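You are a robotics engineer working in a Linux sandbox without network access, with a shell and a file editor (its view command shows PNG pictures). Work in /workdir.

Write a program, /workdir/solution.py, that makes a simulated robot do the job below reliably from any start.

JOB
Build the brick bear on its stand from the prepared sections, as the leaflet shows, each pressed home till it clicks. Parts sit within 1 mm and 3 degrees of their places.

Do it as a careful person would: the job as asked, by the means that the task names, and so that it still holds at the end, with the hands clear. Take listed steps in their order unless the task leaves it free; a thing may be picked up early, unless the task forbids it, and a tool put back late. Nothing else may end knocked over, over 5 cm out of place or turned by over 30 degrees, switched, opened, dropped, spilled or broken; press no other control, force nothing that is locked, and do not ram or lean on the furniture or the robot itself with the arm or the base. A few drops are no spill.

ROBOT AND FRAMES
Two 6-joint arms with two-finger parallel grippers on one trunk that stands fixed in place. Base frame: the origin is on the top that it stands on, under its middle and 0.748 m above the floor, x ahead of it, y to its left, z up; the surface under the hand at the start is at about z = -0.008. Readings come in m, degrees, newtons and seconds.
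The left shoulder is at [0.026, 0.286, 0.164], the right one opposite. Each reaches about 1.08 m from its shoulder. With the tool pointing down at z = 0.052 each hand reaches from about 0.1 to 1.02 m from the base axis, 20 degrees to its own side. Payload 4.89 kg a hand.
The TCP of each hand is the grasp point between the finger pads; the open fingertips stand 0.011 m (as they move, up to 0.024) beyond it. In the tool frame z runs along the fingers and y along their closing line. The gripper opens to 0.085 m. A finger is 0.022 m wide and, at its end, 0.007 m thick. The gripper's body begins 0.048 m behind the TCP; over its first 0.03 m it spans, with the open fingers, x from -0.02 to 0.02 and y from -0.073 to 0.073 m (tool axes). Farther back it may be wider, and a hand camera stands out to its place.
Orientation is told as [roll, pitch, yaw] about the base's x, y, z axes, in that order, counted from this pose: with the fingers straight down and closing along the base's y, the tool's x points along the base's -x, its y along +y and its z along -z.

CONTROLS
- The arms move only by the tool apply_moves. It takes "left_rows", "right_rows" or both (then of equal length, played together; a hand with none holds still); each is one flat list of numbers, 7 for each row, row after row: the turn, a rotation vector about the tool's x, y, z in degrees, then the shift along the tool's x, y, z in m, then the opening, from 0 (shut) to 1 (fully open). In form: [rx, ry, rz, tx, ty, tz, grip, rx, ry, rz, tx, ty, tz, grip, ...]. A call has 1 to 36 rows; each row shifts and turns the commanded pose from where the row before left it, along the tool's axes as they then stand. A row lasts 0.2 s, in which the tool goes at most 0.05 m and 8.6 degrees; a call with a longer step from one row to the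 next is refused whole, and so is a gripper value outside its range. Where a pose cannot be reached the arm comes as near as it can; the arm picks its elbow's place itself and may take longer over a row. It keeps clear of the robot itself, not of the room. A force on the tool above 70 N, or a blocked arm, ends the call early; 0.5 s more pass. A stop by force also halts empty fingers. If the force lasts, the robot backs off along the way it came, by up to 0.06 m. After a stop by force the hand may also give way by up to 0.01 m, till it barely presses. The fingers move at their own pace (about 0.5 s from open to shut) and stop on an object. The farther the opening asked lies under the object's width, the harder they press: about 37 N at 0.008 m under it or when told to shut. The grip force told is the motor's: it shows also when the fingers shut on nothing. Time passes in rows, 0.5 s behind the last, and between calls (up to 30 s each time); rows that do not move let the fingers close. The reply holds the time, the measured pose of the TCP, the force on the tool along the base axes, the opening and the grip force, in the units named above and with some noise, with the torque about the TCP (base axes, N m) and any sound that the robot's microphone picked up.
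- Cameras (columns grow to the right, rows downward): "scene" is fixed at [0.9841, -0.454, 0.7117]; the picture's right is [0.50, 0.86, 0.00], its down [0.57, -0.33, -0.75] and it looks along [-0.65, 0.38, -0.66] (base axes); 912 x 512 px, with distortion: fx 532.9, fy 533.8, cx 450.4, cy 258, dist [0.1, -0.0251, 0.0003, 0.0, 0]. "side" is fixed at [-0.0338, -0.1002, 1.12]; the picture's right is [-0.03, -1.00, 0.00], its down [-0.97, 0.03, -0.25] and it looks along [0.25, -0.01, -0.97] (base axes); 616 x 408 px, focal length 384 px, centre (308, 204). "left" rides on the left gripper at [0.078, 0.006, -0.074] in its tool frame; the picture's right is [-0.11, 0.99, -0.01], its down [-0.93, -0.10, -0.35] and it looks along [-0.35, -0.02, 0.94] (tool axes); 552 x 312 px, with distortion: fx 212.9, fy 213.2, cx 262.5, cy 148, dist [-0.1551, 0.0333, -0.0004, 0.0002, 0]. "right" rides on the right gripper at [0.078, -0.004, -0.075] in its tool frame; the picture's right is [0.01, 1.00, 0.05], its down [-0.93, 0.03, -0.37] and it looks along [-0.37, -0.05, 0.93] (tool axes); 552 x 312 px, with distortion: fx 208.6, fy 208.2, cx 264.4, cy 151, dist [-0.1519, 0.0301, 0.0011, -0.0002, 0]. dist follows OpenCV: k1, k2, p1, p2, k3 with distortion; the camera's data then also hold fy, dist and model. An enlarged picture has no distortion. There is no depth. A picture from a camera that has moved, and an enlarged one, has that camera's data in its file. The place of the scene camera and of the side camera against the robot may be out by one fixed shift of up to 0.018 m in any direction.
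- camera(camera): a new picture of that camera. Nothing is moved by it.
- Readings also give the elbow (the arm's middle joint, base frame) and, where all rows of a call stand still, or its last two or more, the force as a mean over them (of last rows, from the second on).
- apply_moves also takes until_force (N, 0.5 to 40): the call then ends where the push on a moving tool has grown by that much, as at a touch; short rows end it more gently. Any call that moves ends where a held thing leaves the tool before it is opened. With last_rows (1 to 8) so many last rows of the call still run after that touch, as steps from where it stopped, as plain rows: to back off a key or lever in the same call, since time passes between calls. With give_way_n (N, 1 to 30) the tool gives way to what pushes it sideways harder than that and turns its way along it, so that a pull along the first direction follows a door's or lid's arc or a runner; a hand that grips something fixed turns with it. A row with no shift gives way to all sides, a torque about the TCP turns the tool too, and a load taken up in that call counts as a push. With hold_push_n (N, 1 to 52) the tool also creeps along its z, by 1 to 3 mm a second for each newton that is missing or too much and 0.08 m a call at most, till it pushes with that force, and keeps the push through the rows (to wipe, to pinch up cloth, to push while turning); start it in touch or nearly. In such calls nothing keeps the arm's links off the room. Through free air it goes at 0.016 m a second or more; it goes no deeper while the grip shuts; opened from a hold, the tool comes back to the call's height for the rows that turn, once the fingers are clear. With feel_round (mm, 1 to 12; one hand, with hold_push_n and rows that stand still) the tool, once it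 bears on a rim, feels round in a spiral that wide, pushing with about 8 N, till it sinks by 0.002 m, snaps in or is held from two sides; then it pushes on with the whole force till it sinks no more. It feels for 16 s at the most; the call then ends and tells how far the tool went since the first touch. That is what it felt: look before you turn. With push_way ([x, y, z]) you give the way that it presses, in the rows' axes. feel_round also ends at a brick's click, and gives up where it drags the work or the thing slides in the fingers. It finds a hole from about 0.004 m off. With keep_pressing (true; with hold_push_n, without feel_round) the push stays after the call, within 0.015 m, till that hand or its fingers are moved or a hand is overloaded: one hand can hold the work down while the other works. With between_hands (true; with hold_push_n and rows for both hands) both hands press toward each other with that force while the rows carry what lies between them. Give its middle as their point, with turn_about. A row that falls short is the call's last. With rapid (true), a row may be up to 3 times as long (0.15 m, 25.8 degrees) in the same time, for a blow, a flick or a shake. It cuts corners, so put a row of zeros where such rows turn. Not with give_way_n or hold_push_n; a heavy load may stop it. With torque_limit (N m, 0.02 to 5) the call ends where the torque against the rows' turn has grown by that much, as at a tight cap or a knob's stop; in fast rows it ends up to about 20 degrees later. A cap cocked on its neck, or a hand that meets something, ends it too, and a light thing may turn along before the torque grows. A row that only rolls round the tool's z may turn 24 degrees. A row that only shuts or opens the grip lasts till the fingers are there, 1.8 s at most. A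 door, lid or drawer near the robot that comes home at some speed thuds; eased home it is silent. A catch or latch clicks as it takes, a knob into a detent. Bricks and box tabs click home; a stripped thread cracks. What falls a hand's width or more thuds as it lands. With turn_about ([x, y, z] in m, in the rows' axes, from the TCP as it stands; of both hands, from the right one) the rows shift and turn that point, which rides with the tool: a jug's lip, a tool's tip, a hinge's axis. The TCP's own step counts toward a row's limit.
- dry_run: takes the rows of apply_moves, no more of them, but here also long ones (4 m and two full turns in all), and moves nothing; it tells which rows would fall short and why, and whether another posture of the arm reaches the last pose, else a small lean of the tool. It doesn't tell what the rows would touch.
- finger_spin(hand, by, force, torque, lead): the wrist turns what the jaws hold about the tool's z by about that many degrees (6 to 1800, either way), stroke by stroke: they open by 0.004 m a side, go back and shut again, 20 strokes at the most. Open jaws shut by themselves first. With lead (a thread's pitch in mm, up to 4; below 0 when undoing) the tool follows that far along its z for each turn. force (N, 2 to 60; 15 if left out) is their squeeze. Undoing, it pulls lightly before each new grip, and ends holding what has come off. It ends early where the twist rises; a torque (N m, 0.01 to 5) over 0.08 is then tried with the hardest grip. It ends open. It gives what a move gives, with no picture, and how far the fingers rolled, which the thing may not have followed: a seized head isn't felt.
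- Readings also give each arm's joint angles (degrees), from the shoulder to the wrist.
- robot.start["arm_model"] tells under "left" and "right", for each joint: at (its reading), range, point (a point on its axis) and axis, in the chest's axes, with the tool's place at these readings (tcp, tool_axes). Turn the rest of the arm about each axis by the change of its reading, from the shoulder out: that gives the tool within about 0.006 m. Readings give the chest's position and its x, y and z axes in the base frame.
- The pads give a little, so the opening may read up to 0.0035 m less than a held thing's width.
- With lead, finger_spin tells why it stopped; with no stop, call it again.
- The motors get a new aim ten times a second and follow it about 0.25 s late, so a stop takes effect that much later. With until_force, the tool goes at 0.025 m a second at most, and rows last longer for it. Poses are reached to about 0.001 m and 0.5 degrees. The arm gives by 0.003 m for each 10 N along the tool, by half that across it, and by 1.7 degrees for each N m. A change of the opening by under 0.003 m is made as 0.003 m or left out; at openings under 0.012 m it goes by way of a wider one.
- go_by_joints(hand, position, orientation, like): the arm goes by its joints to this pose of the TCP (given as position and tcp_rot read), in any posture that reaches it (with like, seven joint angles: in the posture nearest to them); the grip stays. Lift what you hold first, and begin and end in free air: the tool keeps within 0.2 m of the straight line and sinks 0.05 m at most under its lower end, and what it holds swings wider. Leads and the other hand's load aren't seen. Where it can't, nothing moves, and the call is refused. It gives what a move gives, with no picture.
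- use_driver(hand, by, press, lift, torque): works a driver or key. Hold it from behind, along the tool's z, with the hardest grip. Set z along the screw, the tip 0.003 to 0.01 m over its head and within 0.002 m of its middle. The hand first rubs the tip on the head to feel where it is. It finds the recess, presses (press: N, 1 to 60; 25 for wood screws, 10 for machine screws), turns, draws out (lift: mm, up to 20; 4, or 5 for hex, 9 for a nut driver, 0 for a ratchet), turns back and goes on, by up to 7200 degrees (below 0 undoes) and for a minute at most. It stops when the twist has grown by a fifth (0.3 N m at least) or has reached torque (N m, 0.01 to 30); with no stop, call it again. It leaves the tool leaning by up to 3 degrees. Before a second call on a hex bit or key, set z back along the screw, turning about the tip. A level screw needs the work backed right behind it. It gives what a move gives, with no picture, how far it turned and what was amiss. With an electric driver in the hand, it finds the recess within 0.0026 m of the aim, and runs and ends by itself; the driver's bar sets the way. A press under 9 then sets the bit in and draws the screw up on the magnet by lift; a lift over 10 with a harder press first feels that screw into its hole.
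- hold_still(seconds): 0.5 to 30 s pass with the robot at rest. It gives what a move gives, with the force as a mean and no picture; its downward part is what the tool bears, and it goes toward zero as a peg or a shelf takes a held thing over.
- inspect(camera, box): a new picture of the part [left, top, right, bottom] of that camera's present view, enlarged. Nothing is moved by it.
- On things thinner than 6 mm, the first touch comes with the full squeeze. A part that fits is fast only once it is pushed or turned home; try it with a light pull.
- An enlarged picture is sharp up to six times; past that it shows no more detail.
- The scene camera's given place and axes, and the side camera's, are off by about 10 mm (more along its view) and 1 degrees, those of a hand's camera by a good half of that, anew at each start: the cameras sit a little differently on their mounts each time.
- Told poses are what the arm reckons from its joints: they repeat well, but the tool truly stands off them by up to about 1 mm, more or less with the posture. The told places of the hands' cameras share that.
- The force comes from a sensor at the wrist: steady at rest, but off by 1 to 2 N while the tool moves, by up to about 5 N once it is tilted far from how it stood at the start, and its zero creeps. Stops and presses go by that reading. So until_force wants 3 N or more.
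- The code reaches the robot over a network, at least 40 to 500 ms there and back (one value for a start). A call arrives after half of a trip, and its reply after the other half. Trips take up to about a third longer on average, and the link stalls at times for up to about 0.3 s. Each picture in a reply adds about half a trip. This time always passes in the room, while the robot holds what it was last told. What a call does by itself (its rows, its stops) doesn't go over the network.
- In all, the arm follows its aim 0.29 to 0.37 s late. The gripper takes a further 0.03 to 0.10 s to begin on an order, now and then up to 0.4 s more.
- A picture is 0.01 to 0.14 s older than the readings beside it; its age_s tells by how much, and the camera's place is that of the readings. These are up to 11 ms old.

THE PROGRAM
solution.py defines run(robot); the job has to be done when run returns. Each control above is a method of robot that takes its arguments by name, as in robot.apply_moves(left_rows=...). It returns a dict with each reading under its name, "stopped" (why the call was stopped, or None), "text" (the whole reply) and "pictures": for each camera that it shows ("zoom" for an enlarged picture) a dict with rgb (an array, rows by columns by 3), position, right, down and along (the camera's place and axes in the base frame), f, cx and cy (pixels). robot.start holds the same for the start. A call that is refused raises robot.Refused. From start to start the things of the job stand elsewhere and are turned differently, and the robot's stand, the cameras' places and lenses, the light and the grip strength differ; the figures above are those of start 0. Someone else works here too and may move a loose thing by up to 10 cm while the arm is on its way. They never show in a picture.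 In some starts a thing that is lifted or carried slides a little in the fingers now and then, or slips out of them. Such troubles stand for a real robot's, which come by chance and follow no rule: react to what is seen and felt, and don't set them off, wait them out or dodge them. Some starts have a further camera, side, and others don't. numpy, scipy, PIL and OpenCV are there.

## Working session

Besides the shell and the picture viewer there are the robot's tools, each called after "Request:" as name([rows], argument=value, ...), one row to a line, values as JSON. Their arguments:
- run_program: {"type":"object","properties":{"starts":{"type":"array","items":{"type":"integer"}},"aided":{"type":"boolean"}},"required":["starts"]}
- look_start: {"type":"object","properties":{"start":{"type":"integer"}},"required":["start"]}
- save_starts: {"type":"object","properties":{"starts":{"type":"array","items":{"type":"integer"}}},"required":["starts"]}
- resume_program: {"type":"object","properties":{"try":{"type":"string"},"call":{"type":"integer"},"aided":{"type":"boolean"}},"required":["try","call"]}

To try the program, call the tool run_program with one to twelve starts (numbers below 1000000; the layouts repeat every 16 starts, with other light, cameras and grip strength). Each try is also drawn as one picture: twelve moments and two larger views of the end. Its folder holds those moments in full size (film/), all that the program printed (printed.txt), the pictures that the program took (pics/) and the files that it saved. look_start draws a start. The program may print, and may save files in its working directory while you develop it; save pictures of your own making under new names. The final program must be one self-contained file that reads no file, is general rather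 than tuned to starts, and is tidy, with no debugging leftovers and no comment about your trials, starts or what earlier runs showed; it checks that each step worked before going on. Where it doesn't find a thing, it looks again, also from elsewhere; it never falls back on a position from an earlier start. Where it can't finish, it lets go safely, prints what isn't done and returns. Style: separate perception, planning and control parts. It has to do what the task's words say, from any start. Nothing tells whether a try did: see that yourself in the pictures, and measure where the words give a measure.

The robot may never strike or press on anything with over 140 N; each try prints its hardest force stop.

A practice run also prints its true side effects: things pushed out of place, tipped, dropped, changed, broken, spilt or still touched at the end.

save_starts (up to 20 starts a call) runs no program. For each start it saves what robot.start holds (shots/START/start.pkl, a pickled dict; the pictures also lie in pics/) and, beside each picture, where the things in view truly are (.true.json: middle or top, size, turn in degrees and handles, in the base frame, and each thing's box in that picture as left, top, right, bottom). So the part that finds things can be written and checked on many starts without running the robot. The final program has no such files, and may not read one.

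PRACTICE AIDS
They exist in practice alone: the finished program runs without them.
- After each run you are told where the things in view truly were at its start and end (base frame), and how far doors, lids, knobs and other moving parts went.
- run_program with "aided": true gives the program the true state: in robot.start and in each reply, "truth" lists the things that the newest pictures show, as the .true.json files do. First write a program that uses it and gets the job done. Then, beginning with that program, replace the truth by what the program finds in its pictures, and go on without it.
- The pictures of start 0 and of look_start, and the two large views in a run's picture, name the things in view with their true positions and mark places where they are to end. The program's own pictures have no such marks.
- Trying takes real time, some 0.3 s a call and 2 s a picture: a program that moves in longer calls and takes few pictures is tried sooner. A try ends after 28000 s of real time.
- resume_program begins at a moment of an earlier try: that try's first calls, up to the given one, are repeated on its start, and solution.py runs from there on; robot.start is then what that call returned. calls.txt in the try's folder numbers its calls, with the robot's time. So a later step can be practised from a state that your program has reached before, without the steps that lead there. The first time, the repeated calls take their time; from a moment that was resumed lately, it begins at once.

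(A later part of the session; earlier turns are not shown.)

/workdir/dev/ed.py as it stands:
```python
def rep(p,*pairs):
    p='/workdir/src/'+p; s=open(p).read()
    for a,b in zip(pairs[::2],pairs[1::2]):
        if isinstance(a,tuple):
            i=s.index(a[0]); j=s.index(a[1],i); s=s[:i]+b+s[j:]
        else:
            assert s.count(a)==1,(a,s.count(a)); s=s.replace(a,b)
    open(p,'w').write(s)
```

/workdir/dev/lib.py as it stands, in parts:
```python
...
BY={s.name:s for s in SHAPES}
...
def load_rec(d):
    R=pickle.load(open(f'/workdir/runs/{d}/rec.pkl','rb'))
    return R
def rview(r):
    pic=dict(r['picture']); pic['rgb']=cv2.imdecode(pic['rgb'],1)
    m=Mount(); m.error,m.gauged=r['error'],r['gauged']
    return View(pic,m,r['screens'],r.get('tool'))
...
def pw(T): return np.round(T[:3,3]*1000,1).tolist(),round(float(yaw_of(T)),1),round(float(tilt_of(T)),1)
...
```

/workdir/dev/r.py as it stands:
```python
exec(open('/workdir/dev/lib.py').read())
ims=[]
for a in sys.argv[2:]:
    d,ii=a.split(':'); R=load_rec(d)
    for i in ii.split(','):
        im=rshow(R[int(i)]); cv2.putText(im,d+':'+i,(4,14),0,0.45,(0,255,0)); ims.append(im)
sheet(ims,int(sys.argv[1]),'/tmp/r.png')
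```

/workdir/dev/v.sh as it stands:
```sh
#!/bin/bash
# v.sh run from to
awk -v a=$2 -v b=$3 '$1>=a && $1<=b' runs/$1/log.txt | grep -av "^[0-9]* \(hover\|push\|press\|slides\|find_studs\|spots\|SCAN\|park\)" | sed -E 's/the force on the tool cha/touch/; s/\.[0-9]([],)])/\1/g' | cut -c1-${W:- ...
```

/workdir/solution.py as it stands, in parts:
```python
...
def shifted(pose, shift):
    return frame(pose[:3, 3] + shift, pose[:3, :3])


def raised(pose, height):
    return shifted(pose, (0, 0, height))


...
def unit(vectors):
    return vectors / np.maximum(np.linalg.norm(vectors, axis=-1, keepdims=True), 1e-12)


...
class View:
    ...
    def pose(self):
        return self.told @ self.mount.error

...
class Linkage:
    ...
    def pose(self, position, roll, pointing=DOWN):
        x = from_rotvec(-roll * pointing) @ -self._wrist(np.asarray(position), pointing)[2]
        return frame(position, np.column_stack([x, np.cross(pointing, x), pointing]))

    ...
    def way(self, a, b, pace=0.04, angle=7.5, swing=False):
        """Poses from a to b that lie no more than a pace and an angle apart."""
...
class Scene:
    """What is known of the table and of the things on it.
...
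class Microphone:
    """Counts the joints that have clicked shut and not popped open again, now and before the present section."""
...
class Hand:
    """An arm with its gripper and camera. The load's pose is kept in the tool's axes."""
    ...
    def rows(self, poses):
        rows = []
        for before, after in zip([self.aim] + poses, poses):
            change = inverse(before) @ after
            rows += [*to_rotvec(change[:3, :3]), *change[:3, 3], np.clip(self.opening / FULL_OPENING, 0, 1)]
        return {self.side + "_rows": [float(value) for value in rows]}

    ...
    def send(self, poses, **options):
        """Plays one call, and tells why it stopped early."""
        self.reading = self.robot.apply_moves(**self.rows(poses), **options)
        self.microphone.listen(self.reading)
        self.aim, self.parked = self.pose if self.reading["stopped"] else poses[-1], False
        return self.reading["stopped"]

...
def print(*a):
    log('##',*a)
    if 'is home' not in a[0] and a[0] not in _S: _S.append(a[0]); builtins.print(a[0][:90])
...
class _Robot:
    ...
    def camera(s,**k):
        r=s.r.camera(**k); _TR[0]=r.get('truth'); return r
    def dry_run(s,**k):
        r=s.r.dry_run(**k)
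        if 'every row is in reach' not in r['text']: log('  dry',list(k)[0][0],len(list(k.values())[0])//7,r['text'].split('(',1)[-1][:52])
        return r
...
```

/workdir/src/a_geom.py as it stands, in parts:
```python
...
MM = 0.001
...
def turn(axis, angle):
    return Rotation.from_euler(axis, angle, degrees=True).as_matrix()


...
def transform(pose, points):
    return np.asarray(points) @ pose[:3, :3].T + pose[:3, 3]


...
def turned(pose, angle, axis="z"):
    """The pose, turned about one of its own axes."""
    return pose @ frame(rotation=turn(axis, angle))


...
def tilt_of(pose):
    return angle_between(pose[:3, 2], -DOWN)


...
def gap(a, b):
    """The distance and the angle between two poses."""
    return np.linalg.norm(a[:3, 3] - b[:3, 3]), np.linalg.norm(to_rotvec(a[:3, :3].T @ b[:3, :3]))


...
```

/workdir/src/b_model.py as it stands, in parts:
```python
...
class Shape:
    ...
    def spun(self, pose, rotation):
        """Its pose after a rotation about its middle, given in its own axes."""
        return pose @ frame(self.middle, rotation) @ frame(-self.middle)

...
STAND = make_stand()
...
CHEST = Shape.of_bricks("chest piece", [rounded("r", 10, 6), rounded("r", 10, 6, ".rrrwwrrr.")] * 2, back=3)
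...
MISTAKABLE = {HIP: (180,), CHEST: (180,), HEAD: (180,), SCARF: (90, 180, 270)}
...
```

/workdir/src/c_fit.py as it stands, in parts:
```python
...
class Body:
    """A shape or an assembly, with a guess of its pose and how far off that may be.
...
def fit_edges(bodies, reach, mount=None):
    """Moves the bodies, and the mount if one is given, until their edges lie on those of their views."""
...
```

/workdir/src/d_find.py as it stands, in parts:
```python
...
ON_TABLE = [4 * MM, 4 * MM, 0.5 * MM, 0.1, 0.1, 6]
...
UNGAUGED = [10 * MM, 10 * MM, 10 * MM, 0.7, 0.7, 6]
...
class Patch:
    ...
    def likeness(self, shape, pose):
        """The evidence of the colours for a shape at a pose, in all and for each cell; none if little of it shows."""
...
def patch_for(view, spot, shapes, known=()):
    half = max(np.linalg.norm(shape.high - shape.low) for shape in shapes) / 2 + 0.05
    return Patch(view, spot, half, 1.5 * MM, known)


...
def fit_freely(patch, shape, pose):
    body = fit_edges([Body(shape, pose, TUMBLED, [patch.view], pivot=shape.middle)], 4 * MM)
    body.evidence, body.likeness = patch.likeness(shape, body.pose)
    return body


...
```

View /tmp/a.png

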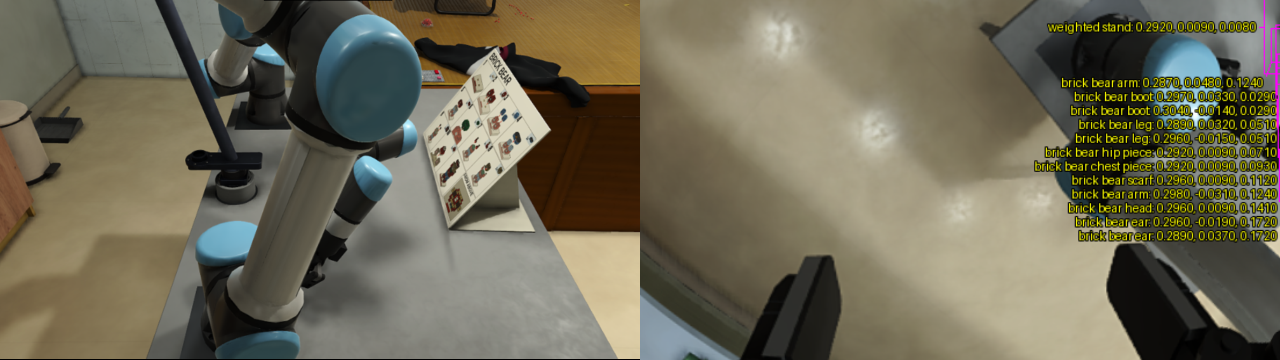

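```bash
cd /workdir && cat src/*.py > solution.py && cat >> solution.py <<'E'

def run(robot):
    np.set_printoptions(precision=3,suppress=True,linewidth=200)
    class R:
        start=dict(robot.start); Refused=robot.Refused
        def __getattr__(s,k): return getattr(robot,k)
    R.start['pictures']={c:robot.camera(camera=c)['pictures'][c] for c in('left','right','scene')}
    h=Hand(R(),'left',Scene(),Microphone()); h.opening=0
    print(h.pose[:3,3],robot.start['left_joint angles'],robot.start['right_joint angles'])
    for nm,d in (('up',(0,0,1)),('back',-h.pose[:3,2]),('x',(1,0,0.3)),('y',(0,1,0.3)),('xup',(1,0,1))):
        W=h.linkage.way(h.aim,shifted(h.aim,0.06*unit(np.array(d,float))),0.015)
        print(nm,robot.dry_run(**h.rows(W))['text'][:330])
    h.send(h.linkage.way(h.aim,raised(h.aim,0.06),0.015)); print(h.reading['text'][:700])
E
echo ok
```

```text
ok
```

Request:
resume_program(try="036_start12", call=1219)

```text
start 12: the program ran to its end; ended at 1908 s after 9 calls; force stops 0; side effects: bear hat0 is still touched; picture: runs/037_start12/film.png
truly, at the start (base frame, m): weighted stand middle [0.293, 0.008, 0.008], turned 98.0 degrees; brick bear boot middle [0.192, -0.254, 0.013], turned -41.0 degrees; brick bear boot middle [0.365, -0.163, 0.013], turned -14.0 degrees; brick bear leg middle [0.357, 0.356, 0.01], turned 33.0 degrees; brick bear leg middle [0.218, 0.352, 0.01], turned 25.0 degrees; brick bear hip piece middle [0.412, 0.022, 0.01], turned -44.0 degrees; brick bear chest piece middle [0.276, -0.148, 0.013], turned 125.0 degrees; brick bear scarf middle [0.467, 0.184, 0.007], turned -54.0 degrees; brick bear arm middle [0.515, 0.335, 0.019], turned 164.0 degrees; brick bear arm middle [0.127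, 0.053, 0.019], turned -136.0 degrees; brick bear head middle [0.325, 0.285, 0.023], turned -7.0 degrees; brick bear ear middle [0.289, 0.15, 0.009], turned 114.0 degrees; brick bear ear middle [0.413, -0.3, 0.009], turned 121.0 degrees; brick bear hat middle [0.123, 0.25, 0.012], turned -149.0 degrees; leaflet middle [0.638, 0.054, 0.14], turned -93.0 degrees
truly, at the end (base frame, m): weighted stand middle [0.292, 0.009, 0.008], turned 98.0 degrees; brick bear boot middle [0.297, 0.033, 0.029], turned 98.0 degrees; brick bear boot middle [0.304, -0.014, 0.029], turned 98.0 degrees; brick bear leg middle [0.289, 0.032, 0.051], turned 8.0 degrees; brick bear leg middle [0.296, -0.015, 0.051], turned -82.0 degrees; brick bear hip piece middle [0.292, 0.009, 0.071], turned 98.0 degrees; brick bear chest piece middle [0.292, 0.009, 0.093], turned 98.0 degrees; brick bear scarf middle [0.296, 0.009, 0.112], turned 98.0 degrees; brick bear arm middle [0.298, -0.031, 0.124], turned -82.0 degrees; brick bear arm middle [0.287, 0.048, 0.124], turned 98.0 degrees; brick bear head middle [0.296, 0.009, 0.141], turned 98.0 degrees; brick bear ear middle [0.296, -0.019, 0.172], turned 98.0 degrees; brick bear ear middle [0.289, 0.037, 0.172], turned 98.0 degrees; brick bear hat middle [0.131, -0.347, 0.022], turned 13.0 degrees
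[ 0.154 -0.341  0.028] [62.4, 48.5, 0.0, 72.7, 111.4, 56.1, 72.8] [-161.6, -20.6, 0.0, 74.2, 53.5, 90.0, -117.9]
up left hand would fall short: row 2, 3, 4, 5 (row 2: the arm would meet the robot's body; short by 0.012 m and 0.0 degrees; no clear posture reaches the last pose from here; it does with the tool turned by [-12.0, -3.0, 9.0] degrees about the base axes)
back every row is in reach
x every row is in reach
y every row is in reach
xup every row is in reach
time: 1907.5
left_position: [0.1539, -0.3413, 0.0382]
left_tcp_rot: [0.0, 34.9, 13.5]
left_ft_force: [2.2, -0.2, -6.0]
left_ft_torque: [-0.04, -0.01, 0.06]
left_gripper_width: 0.0315
left_grip_force: 26.6
left_joint angles: [62.5, 47.7, 0.0, 72.4, 110.5, 56.3, 73.1]
left_elbow: [0.1989, 0.138, 0.4501]
left hand out of reach, approached as far as the arm can: row 2 (row 2: the arm would meet the robot's body; short by 0.012 m and 0.0 degrees)
right_position: [-0.1499, -0.6312, 0.5521]
right_tcp_rot: [0.1, -0.1, -43.6]
right_ft_force: [0.0, -1.0, 0.3]
right_ft_torque: [0.16, -0.03, 0.0]
right_gripper_width: 0.0853
right_grip_force: 0.1
right_joint angles: [-161.6, -20.6, 0.0, 74.2, 53.5, 90.0,
```

```bash
cd /workdir && t=$(grep -a "STEP chest" runs/036_start7/log.txt | head -1 | cut -d' ' -f1); t2=$(grep -a "STEP scarf" runs/036_start7/log.txt | head -1 | cut -d' ' -f1); W=125 dev/v.sh 036_start7 $t $((t2+30)) | head -50; sed -n '/^def fit_on_table/,/^def eye_darkness/p' src/d_find.py; sed -n '/^def fit_in_hand/,$p' src/c_fit.py
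```

```text
774 TAMPED True 1
774 ## The hip piece is home.
774 STEP chest piece
774 PICK right chest piece ([502, 140, -4], -67, 0) roll 72 lean 0 2
783 id 57 [499, 147] 1 0 ('chest piece', ([502, 140, -4], -67, 0), '0.92 3.05') true d1 t0
791 DROP chest piece [386, 82, 129] None
795 ## Setback: dropped on purpose.
799 id 59 [386, 85] 7 1 ('chest piece', ([365, 78, 19], 118, 90), '0.79 2.83') true d1 t90
799 id 60 [455, 60] 7 0 ('ear', ([453, 57, -4], -9, 0), '0.82 2.05') true d1 t0
799 STEP chest piece
799 PICK right chest piece ([365, 78, 19], 118, 90) roll 169 lean 35 0
811 id 61 [353, 69] 1 1 ('chest piece', ([388, 90, 19], -61, 90), '0.87 1.98') true d1 t90
811 socket 0.75 90
825 inhand 62 [-0.16 -0.09 -0.08 -0.05 -0.05 0.04]
825 putplan (([420, 157, 37], 90), 35, 90)
844 ! right row 16 touch None [ 0.8 -0.7 3] [420, 156, 37]
847 PUT right ([420, 171, 19], 0, 90)
847 PICK right chest piece ([420, 171, 19], 0, 90) roll 48 lean 35 0
854 id 63 [419, 189] 1 1 ('chest piece', ([420, 146, 19], 180, 90), '0.84 3.01') true d1 t90
854 socket 0.11 90
866 inhand 64 [ 0.17 0.16 -0.28 0.03 0.07 0.05]
866 putplan (([200, 123, 16], 90), 55, 0)
881 ! right row 16 touch None [ 1.4 -0.7 -1. ] [200, 122, 16]
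884 PUT right ([200, 138, -4], 179, 0)
884 PICK right chest piece ([200, 138, -4], 179, 0) roll -63 lean 0 2
889 id 65 [207, 139] 1 1 ('chest piece', ([200, 138, 21], 179, 180), '0.93 2.08') true d1 t0
889 socket 0.04 180
905 inhand 66 [ 0.27 -0.27 -0.14 0.01 -0.13 -0.14]
908 bear [ 0.02 0.08 -0.06 -0. 0. 0.01] 0.85
911 inhand 67 [-0. -0. -0.02 0.01 -0.04 0.03]
940 INSERTED True
942 TAMP
966 ! right None click [-2.68 -1.33 21.75]
971 TAMPED True 1
971 ## The chest piece is home.
971 STEP scarf
971 PICK right scarf ([248, -135, -4], 43, 0) roll -80 lean 0 2
976 id 68 [253, -140] 1 0 ('scarf', ([247, -135, -4], 43, 0), '0.92 3.25') true d1 t0
994 inhand 69 [-0.17 -0.09 0.02 0.04 -0. -0.06]
996 bear [ 0.14 0.65 -0.17 0.01 0. -0. ] 0.87
999 inhand 70 [-0.04 0.11 0.03 0. -0. 0.05]
def fit_on_table(patch, shape, pose):
    """Fits a shape by its edges, and turns it the way round that agrees best with its colours."""
    spread = ON_TABLE if patch.view.mount.gauged else UNGAUGED
    body = fit_edges([Body(shape, pose, spread, [patch.view])], 4 * MM)
    angle = max((0, *MISTAKABLE.get(shape, ())), key=lambda angle: patch.likeness(shape, turned(body.pose, angle))[0])
    if angle and tilt_of(pose) < 20:
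        body = fit_edges([Body(shape, turned(body.pose, angle), spread, [patch.view])], MM)
    body.evidence, body.likeness = patch.likeness(shape, body.pose)
    return body


def fit_freely(patch, shape, pose):
    body = fit_edges([Body(shape, pose, TUMBLED, [patch.view], pivot=shape.middle)], 4 * MM)
    body.evidence, body.likeness = patch.likeness(shape, body.pose)
    return body


def merit(body):
    """How well a body explains its view; one that was free to tilt has to do so clearly better."""
    return body.evidence * body.support ** 2 * (0.8 if body.pivot.any() else 1.0)


def likeliest(bodies):
    return max((body for body in bodies if body.support > 0.5 and body.likeness > 0.3
                and body.support + 0.1 * body.likeness > 0.72), key=merit, default=None)


def best_guesses(patch, shape, poses, count):
    """Of a shape's poses those, well apart, whose colours agree best with a patch once they are shifted into place."""
    scored = sorted((patch.slide(shape, patch.centred(shape, pose)) for pose in poses), key=lambda guess: -guess[0])
    guesses = []
    for score, pose in scored:
        if len(guesses) == count or score <= 0.75 * scored[0][0]:
            break
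        if all(gap(other, pose)[1] > 14 for other in guesses):
            guesses.append(patch.slide(shape, pose)[1])
    return [pose for pose in guesses if patch.likeness(shape, pose)[1] > 0.2]


def identify(view, spot, shapes, known=()):
    """Which of the shapes stands upright at a spot, as a fitted body, or None."""
    patch, bodies = patch_for(view, spot, shapes, known), []
    for shape in shapes:
        poses = [frame(spot, turn("z", yaw)) for yaw in range(0, 360 // shape.symmetry, 10)]
        bodies += [fit_on_table(patch, shape, pose) for pose in best_guesses(patch, shape, poses, 3)]
    return likeliest(bodies)


def confirm(view, spot, thing):
    """A thing that is close to its known pose, fitted by its edges where its colours don't stand out, or None."""
    patch = patch_for(view, spot, [thing.shape])
    fit = fit_on_table if thing.stands_at(spot[2]) else fit_freely
    bodies = [fit(patch, thing.shape, shifted(thing.pose, (x * MM, y * MM, 0)))
              for x, y in ((0, 0), (5, 0), (-5, 0), (0, 5), (0, -5))]
    body = max(bodies, key=lambda body: body.support)
    return body if body.support > (0.5 if body.likeness > 0.5 else 0.65) else None


def perches(view, spot, known):
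    """A spot of the table, and the place on its line of sight where a thing could lie on a known one instead."""
    sight = view.onto_level(view.project(spot), spot[2] + np.arange(0, 0.2, 4 * MM)[:, None])
    blocked = hidden(sight, view.pose[:3, 3],
                     [(grown(thing.shape.boxes, 0.012), raised(thing.pose, -0.011)) for thing in known])
    return sight[np.unique([0, np.argmin(blocked)])]


def has_room(body, level, known):
    """Whether a body keeps out of the table and the known things, as far as the view can tell."""
    points = transform(body.pose, body.shape.faces.mean(axis=1))
    slack = 2 * MM + 0.025 * np.linalg.norm(body.pose[:3, 3] - body.views[0].pose[:3, 3])
    return points[:, 2].min() > level - slack and all(
        box_distance(transform(inverse(thing.pose), points), *box).all()
        for thing in known for box in grown(thing.shape.boxes, -slack))


def identify_fallen(view, spot, shape, known, guesses=()):
    """A shape that shows at a spot of the table, however it lies or leans there, as a fitted body, or None."""
    downs = unit(np.unique(np.round(np.vstack([unit(NEIGHBOURS), shape.footings]), 1), axis=0))
    guesses = list(guesses)
    for perch in perches(view, spot, known):
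        patch = patch_for(view, perch, [shape], known)
        guesses += best_guesses(patch, shape, [raised(frame(perch, turn("z", yaw) @ tipping(down)), height)
                                               for down, height in zip(downs, (downs @ shape.corners.T).max(axis=1))
                                               for yaw in range(0, 360, 15)], 40)
    bodies = [fit_freely(patch, shape, pose) for pose in guesses]
    bodies = sorted((body for body in bodies if has_room(body, spot[2], known)), key=merit)
    bodies += [fit_freely(patch, shape, shape.spun(body.pose, turn(axis, angle)))
               for body in bodies[-3:] for axis in "xyz" for angle in (10, -10)]
    bodies = sorted((body for body in bodies if has_room(body, spot[2], known)), key=merit)[-10:]
    for body in list(bodies):
        flat = shape.settled(body.pose, spot[2])
        distance, angle = gap(body.pose, flat)
        if distance < 0.015:
            bodies.append(fit_on_table(patch, shape, flat))
        if distance < 2.5 * MM and angle < 3:
            bodies.remove(body)
        body.pose = raised(body.pose, max(spot[2] - transform(body.pose, shape.corners)[:, 2].min(), 0))
    return likeliest(bodies)


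def recognise(view, spot, shapes, fallen, known, guesses=()):
    """What shows at a spot: one of the shapes standing upright, or one of the fallen ones lying in any way."""
    if not fallen:
        return identify(view, spot, shapes)
    bodies = [identify(view, spot, shapes, known)]
    view.screens += [(thing.shape.boxes, thing.pose) for thing in known]
    bodies += [identify_fallen(view, spot, shape, known, guesses) for shape in fallen]
    return likeliest(body for body in bodies if body and has_room(body, spot[2], known))


def socket_likeness(view, shape, pose):
    """How well a shape's underside shows the light rim and tubes of its socket, where a top would have no studs."""
    half = np.array(SOCKETS[shape]) * PITCH / 2
    points = np.mgrid[-half[0]:half[0]:0.4 * MM, -half[1]:half[1]:0.4 * MM].reshape(2, -1).T
    in_cell = (points + half) % PITCH - PITCH / 2
    inward = (half - np.abs(points)).min(axis=1)
    tubes = np.abs(np.linalg.norm(PITCH / 2 - np.abs(in_cell), axis=1) - 2.8 * MM) < 0.5 * MM
    light = (inward < 1.5 * MM) | tubes & (inward > PITCH / 2)
    keep = (np.linalg.norm(in_cell, axis=1) > STUD_RADIUS) & (inward > 0.3 * MM)
    bright = sample(view.rgb, view.project(transform(pose, points[keep] @ np.eye(2, 3)))).sum(axis=1)
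    return np.corrcoef(light[keep], np.log(bright + 0.02))[0, 1]


def right_way_up(body, believed):
    """A body's pose or the upended one, as its socket tells, or as was believed if neither of its ends shows."""
    view, shape, pose = body.views[0], body.shape, body.pose
    if shape not in SOCKETS:
        return pose
    upended = shape.spun(pose, turn("y", 180))
    above = unit(transform(inverse(pose), view.pose[:3, 3]) - shape.middle)[2]
    if abs(above) < 0.4:
        return pose if pose[:3, 2] @ believed[:3, 2] > 0 else upended
    facing, away = (upended, pose) if above > 0 else (pose, upended)
    return facing if socket_likeness(view, shape, facing) > 0.47 else away


def eye_darkness(view, pose):
def fit_in_hand(view, shape, held):
    """Where a shape sits in the fingers, in the tool's axes: where it sat last, unless it has clearly slid or swung."""
    def fit(xs, zs, tilts, spread):
        pads = frame((0, 0, 12 * MM))
        guesses = (view.tool @ pads @ frame((x * MM, 0, z * MM), turn("y", tilt)) @ inverse(pads) @ held
                   for x, z, tilt in itertools.product(xs, zs, tilts))
        return max((fit_edges([Body(shape, guess, spread, [view], axes=view.tool[:3, :3])], 2 * MM)
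                    for guess in guesses), key=lambda body: body.support)

    firm = fit([0], [0], [0], [0.7 * MM, 0.5 * MM, 0.3 * MM, 0.1, 0.2, 1])
    slid = fit((0, -3, 3), (0, 3, 6), (0, -9, 9), [2 * MM, 0.5 * MM, 2 * MM, 0.3, 4, 0.3])
    distance, angle = gap(firm.pose, slid.pose)
    best = slid if (distance > 1.2 * MM or angle > 2.5) and slid.support > firm.support + 0.12 else firm
    if best.support < 0.45:
        swung = fit((0, -6, 6), (0, 6, 12), range(-90, 91, 10), [4 * MM, 0.5 * MM, 4 * MM, 0.3, 8, 0.3])
        best = swung if swung.support > best.support + 0.2 else best
    return inverse(view.tool) @ best.pose
```

```bash
cd /workdir && python3 dev/r.py 2 036_start7:59,61,63,65 && python3 - <<'E'
exec(open('/workdir/dev/lib.py').read())
R=load_rec('036_start7')
for i in (57,59,61,63,65):
    r=R[i]; t=[t for t in r['truth'] if 'chest' in t['name']][0]; print(i,{k:t[k] for k in t if k in('yaw','tilt','centre')},pw(r['result'][1]),r['result'][2:])
r=R[65]; v=rview(r); patch=patch_for(v,r['spot'],[CHEST]); P=r['result'][1]
for ax,an in (('z',0),('z',180),('y',180),('x',180)):
    b=fit_edges([Body(CHEST,CHEST.spun(P,turn(ax,an)),ON_TABLE,[v])],2*MM); print(ax,an,pw(b.pose),b.support,patch.likeness(CHEST,b.pose))
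E
sed -n '/^class Patch/,/^def fit_on_table/p' src/d_find.py
```

```text
57 {'centre': [0.503, 0.141, 0.009], 'yaw': -67.0, 'tilt': 0} ([502.5, 140.0, -4.7], -67.3, 0.0) (np.float64(0.9249613071339596), np.float64(3.0475125672387295))
59 {'centre': [0.377, 0.084, 0.02], 'yaw': -62.0, 'tilt': 90} ([365.6, 78.2, 19.5], 118.3, 90.0) (np.float64(0.791194839628465), np.float64(2.8275554762408346))
61 {'centre': [0.377, 0.084, 0.02], 'yaw': -62.0, 'tilt': 90} ([388.1, 90.5, 19.5], -61.8, 90.0) (np.float64(0.8674744008628057), np.float64(1.977622430165334))
63 {'centre': [0.421, 0.158, 0.02], 'yaw': 0.0, 'tilt': 90} ([420.4, 146.2, 19.1], 180.0, 90.0) (np.float64(0.8380899958674826), np.float64(3.006879599816007))
65 {'centre': [0.201, 0.139, 0.009], 'yaw': 180.0, 'tilt': 0} ([200.0, 138.5, 21.2], 179.9, 180.0) (np.float64(0.926106211781884), np.float64(2.0773795080711075))
z 0 ([200.0, 138.5, 21.2], 179.9, 180.0) 0.9265794000681488 (np.float64(183780.9412888497), np.float64(2.0752585675699837))
z 180 ([200.0, 138.5, 21.2], -0.1, 180.0) 0.9265152361293273 (np.float64(183780.9412888497), np.float64(2.0752585675699837))
y 180 ([200.0, 138.5, -4.4], -0.1, 0.0) 0.869713844893405 (np.float64(166172.22520998045), np.float64(1.8764205452467306))
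x 180 ([200.0, 138.5, -4.4], 179.9, 0.0) 0.8873711708445444 (np.float64(197955.00808578572), np.float64(2.235312452109726))
class Patch:
    """A square of the table as a view shows it, laid out flat: columns run along x and rows along y.

    The colours that the known things account for do not count as evidence.
    """

    def __init__(self, view, centre, half, grain, known=()):
        self.view, self.grain, self.centre, self.corner = view, grain, centre, centre - (half, half, 0)
        size = int(2 * half / grain) + 1
        points = self.point(np.dstack(np.meshgrid(range(size), range(size))))
        ahead, pixels = transform(inverse(view.pose), points)[..., 2], view.project(points)
        self.seen = view.lens.shows(pixels) & (ahead > 0.03)
        self.seen[self.seen] = ~view.hides(points[self.seen])
        blur = 0.35 * grain * view.lens.focal[0] / max(ahead.mean(), 0.1)
        rgb = sample(cv2.GaussianBlur(view.rgb, (0, 0), blur), pixels)
        grey = self.seen & (rgb.min(axis=2) > 0.7 * rgb.max(axis=2)) & (rgb.max(axis=2) > 0.15)
        nearest = np.argsort(np.abs(np.linalg.norm(points[grey] - centre, axis=1) - min(half, 0.2)))
        self.known = np.zeros_like(self.seen, np.uint8)
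        for thing in known:
            drawing = self.drawing(thing.shape, thing.pose)
            self.known[drawing > 0] = drawing[drawing > 0]
        table = (rgb / TINTS[self.known])[grey][nearest[:len(nearest) // 2]]
        self.tints = rgb / np.float32(np.median(table, axis=0)) if len(table) else rgb

    @cached_property
    def evidence(self):
        evidence = colour_evidence(self.tints) * self.seen
        for colour in np.unique(self.known[self.known > 0]):
            covered = cv2.dilate(np.uint8(self.known == colour), np.ones((5, 5))) > 0
            evidence[1:, covered] -= np.maximum(evidence[colour, covered], 0)
        return evidence

    def point(self, cells):
        return self.corner + self.grain * np.asarray(cells) @ np.eye(2, 3)

    def cell(self, points):
        """Where the line of sight through each point meets the patch."""
        eye = self.view.pose[:3, 3]
        flat = eye + (points - eye) * (self.corner[2] - eye[2]) / np.minimum(points[..., 2:] - eye[2], -0.03)
        return (flat - self.corner)[..., :2] / self.grain

    def drawing(self, shape, pose):
        """The colour that each cell would show if the shape stood at the pose."""
        towards = transform(inverse(pose), self.view.pose[:3, 3]) - shape.faces.mean(axis=1)
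        facing = np.flatnonzero((towards * shape.face_normals).sum(axis=1) > 0)
        facing = facing[np.lexsort([-np.linalg.norm(towards[facing], axis=1),
                                    np.round(shape.faces[facing].mean(axis=1) @ pose[2, :3], 4)])]
        outlines = np.round(16 * self.cell(transform(pose, shape.faces[facing]))).astype(np.int32)
        drawing = np.zeros(2 * np.array(self.seen.shape), np.uint8)
        for outline, colour in zip(outlines, shape.face_colours[facing].tolist()):
            cv2.fillConvexPoly(drawing, outline, colour, shift=3)
        return drawing[::2, ::2]

    def likeness(self, shape, pose):
        """The evidence of the colours for a shape at a pose, in all and for each cell; none if little of it shows."""
        drawing = self.drawing(shape, pose)
        cells = np.count_nonzero(drawing)
        if np.count_nonzero(drawing[self.seen]) <= 0.45 * cells:
            return 0.0, 0.0
        total = np.take_along_axis(self.evidence, drawing[None], axis=0).sum()
        return total / (self.view.pose[2, 3] - self.centre[2]) ** 2, total / cells

    def centred(self, shape, pose):
        """The pose, shifted level until the shape's middle shows at the patch's centre."""
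        eye, middle = self.view.pose[:3, 3], transform(pose, shape.middle)
        return shifted(pose, eye + (self.centre - eye) * (middle[2] - eye[2]) / (self.centre[2] - eye[2]) - middle)

    def slide(self, shape, pose):
        """Shifts a shape to where its colours agree best, while it still covers the patch's centre."""
        drawing = self.drawing(shape, pose)
        left, top, width, height = cv2.boundingRect(drawing)
        if not width:
            return 0.0, pose
        drawing = np.pad(drawing[top:top + height, left:left + width], 3)
        size = np.array(drawing.shape[::-1])
        low = len(self.seen) // 2 - size + 1
        crop = np.column_stack([np.eye(2), -low])
        scores = sum(cv2.matchTemplate(cv2.warpAffine(self.evidence[colour], crop, (2 * size - 1).tolist()),
                                       np.float32(drawing == colour), cv2.TM_CCORR)
                     for colour in np.unique(drawing)[1:])
        _, best, _, place = cv2.minMaxLoc(scores, cv2.dilate(drawing[::-1, ::-1], np.ones((7, 7))))
        shift = self.point(low + place + 3) - self.point((left, top))
        depths = self.view.pose[2, 3] - np.array([transform(pose, shape.middle)[2], self.centre[2]])
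        return best, shifted(pose, shift * depths[0] / depths[1])


def patch_for(view, spot, shapes, known=()):
    half = max(np.linalg.norm(shape.high - shape.low) for shape in shapes) / 2 + 0.05
    return Patch(view, spot, half, 1.5 * MM, known)


def fit_on_table(patch, shape, pose):
```

View /tmp/r.png

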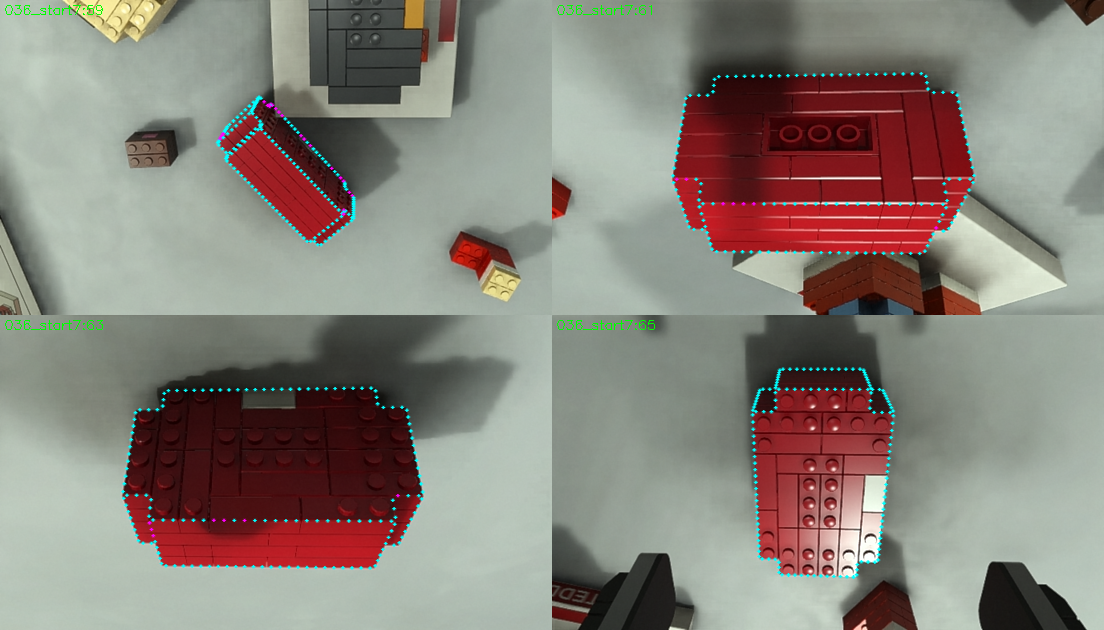

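```bash
cd /workdir && cat > /tmp/e.py <<'E'
exec(open('/workdir/dev/ed.py').read())
rep('d_find.py',('def fit_on_table(','def fit_freely('),'''def right_way_round(patch, shape, pose):
    """Of a pose and those that can be mistaken for it, the one that agrees best with the colours."""
    return max((turned(pose, angle) for angle in (0, *MISTAKABLE.get(shape, ()))),
               key=lambda pose: patch.likeness(shape, pose)[0])


def fit_on_table(patch, shape, pose):
    spread = ON_TABLE if patch.view.mount.gauged else UNGAUGED
    body = fit_edges([Body(shape, pose, spread, [patch.view])], 4 * MM)
    if tilt_of(pose) < 20 and gap(body.pose, better := right_way_round(patch, shape, body.pose))[1] > 45:
        body = fit_edges([Body(shape, better, spread, [patch.view])], MM)
    body.evidence, body.likeness = patch.likeness(shape, body.pose)
    return body


''','''    upended = shape.spun(pose, turn("y", 180))
''','''    patch = patch_for(view, transform(pose, shape.middle), [shape])
    upended = right_way_round(patch, shape, shape.spun(pose, turn("y", 180)))
''')
E
python3 /tmp/e.py; cat > dev/t_front.py <<'E'
exec(open('/workdir/dev/lib.py').read())
S={}
for d in sorted(glob.glob('/workdir/runs/029*')+glob.glob('/workdir/runs/03[02356]*')):
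    d=d.split('/')[-1]
    for i,r in enumerate(load_rec(d)):
        if r['kind']=='id' and r['result'] and r['result'][0] in('hip piece','chest piece','scarf','bear') and tilt_of(r['result'][1])<5 and (r['result'][0]!='bear' or r['done']==0):
            sh=BY.get(r['result'][0],STAND); v=rview(r); patch=patch_for(v,r['spot'],[sh]); P=r['result'][1]
            m=patch.likeness(sh,P)[1]-max(patch.likeness(sh,turned(P,a))[1] for a in MISTAKABLE.get(sh,(180,)))
            S.setdefault((sh.name,'near' if v.pose[2,3]<0.2 else 'far'),[]).append((round(float(m),3),d[1:3]+'/'+d[9:]+':%d'%i))
for k,v in sorted(S.items()): print(k,len(v),'median',np.median([x[0] for x in v]),sorted(v)[:5])
E
python3 dev/t_front.py; sed -n 130,143p src/b_model.py
```

```text
('chest piece', 'far') 108 median 0.3235 [(0.0, '36/12:65'), (0.001, '30/0:85'), (0.017, '30/0:79'), (0.019, '30/0:76'), (0.03, '30/0:71')]
('chest piece', 'near') 137 median 0.353 [(0.005, '30/0:73'), (0.024, '30/0:88'), (0.024, '30/0:93'), (0.091, '35/107:53'), (0.191, '32/0:68')]
('hip piece', 'far') 79 median 0.373 [(0.277, '32/2:15'), (0.31, '35/96:6'), (0.312, '29/24:8'), (0.326, '33/0:6'), (0.331, '30/0:6')]
('hip piece', 'near') 92 median 0.3845 [(0.272, '33/11:19'), (0.278, '32/9:61'), (0.278, '35/105:58'), (0.295, '32/6:64'), (0.298, '32/2:71')]
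('scarf', 'far') 66 median 0.1565 [(0.005, '32/2:2'), (0.006, '35/98:2'), (0.009, '29/18:2'), (0.01, '30/2:2'), (0.026, '29/26:1')]
('scarf', 'near') 73 median 0.256 [(0.069, '33/6:81'), (0.076, '32/8:82'), (0.102, '32/4:86'), (0.111, '36/12:75'), (0.112, '29/28:47')]
('stand', 'far') 197 median 0.34 [(-0.344, '32/1:18'), (0.141, '35/96:9'), (0.16, '36/15:8'), (0.169, '29/71:10'), (0.209, '35/103:16')]
('stand', 'near') 243 median 0.345 [(-0.346, '29/71:27'), (-0.345, '33/3:20'), (-0.336, '29/3:20'), (0.254, '35/106:38'), (0.256, '29/17:19')]
class Assembly:
    """Shapes that are joined, each with its place. It can be looked for like a single shape."""
    name, symmetry = "bear", 1

    def __init__(self, members):
        self.members = members
        self.corners = np.vstack([transform(place, shape.corners) for shape, place in members])
        self.faces = np.vstack([transform(place, shape.faces) for shape, place in members])
        self.face_normals = np.vstack([shape.face_normals @ place[:3, :3].T for shape, place in members])
        self.face_colours = np.concatenate([shape.face_colours for shape, _ in members])
        self.boxes = np.vstack([np.sort(transform(place, shape.boxes), axis=1) for shape, place in members])
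        self.low, self.high = self.corners.min(axis=0), self.corners.max(axis=0)
        self.middle = (self.low + self.high) / 2
```

```bash
cd /workdir && for x in 032_start1:18 029_start71:27 033_start3:20; do grep -a -A2 -B1 " id ${x#*:} " runs/${x%:*}/log.txt | cut -c1-170; echo; done; python3 dev/r.py 3 032_start1:18 033_start3:20 035_start107:53 036_start12:65 033_start6:81 030_start0:73; python3 - <<'E'
from PIL import Image
a=Image.open('/tmp/r.png'); a.resize((a.size[0]*3//4,a.size[1]*3//4),Image.LANCZOS).save('/tmp/r.png')
E
sed -n '/^def gauge_mount/,/^def fit_in_hand/p' src/c_fit.py
```

```text
113 id 17 [326.0, -66.0] 1 0 ('bear', ([322.6, -62.9, 7.0], 172.3, 0.4), '0.78 2.99')
119 id 18 [327.0, -61.0] 1 0 ('bear', ([324.0, -63.3, 8.0], -7.7, 0.2), '0.54 2.53')
126 id 19 [324.0, -62.0] 1 0 ('bear', ([327.3, -63.7, 6.7], 172.4, 0.3), '0.78 2.39')
133 id 20 [331.0, -66.0] 1 0 ('bear', ([323.2, -63.5, 6.7], 172.3, 0.3), '0.81 2.31')

117 id 26 [318.0, 6.0, -4.0] 1 False ('bear', ([316.7, 1.3, 2.4], -103.6, 0.2), '0.86 2.50')
123 id 27 [316.0, 5.0, -4.0] 1 False ('bear', ([320.0, 5.5, 2.3], 76.4, 0.3), '0.76 2.23')
123 GAUGE [-0.04 -1.4 6.89 0.01 0.7 -0.86] level -0.0041 [0.9 0.9 0.86 0.76] ('bear', np.float64(0.74), ([317.2, 4.3, -4.1], 77.5, 0.0))
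123 park right

83 id 19 [193.0, -124.0] 1 0 ('bear', ([185.7, -127.3, -8.0], 168.9, 0.5), '0.86 1.82')
89 id 20 [188.0, -125.0] 1 0 ('bear', ([195.0, -128.8, -7.8], -11.2, 0.5), '0.59 2.05')
89 GAUGE [ 5.82 1.05 0.87 0.37 -0.07 -0.01] level -0.0089 [0.85 0.81 0.87 0.86 0.59] ('bear', np.float64(0.68), ([190.7, -125.2, -8.9], -11.2, 0.0))
89 park left

def gauge_mount(mount, sightings, level):
    """Finds a camera's mount from sightings of one upright thing at several rolls of the wrist."""
    rows = np.vstack([np.hstack([np.eye(3, 2), -body.views[0].pose[:3, :3]]) for body in sightings])
    answer = np.linalg.lstsq(rows, np.concatenate([body.pose[:3, 3] - (0, 0, level) for body in sightings]))[0]
    before, mount.error = mount.error, mount.error @ frame(answer[2:])
    pose = frame((*answer[:2], level), turn("z", yaw_of(sightings[-1].pose)))
    body = Body(sightings[0].shape, pose, [5 * MM, 5 * MM, 0.1 * MM, 0.1, 0.1, 3],
                [body.views[0] for body in sightings])
    for reach in (5 * MM, 2 * MM):
        fit_edges([body], reach, mount)
    if body.support < 0.82 * np.mean([body.support for body in sightings]):
        mount.error = before
        return None
    mount.gauged = True
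    return body


def fit_in_hand(view, shape, held):
```

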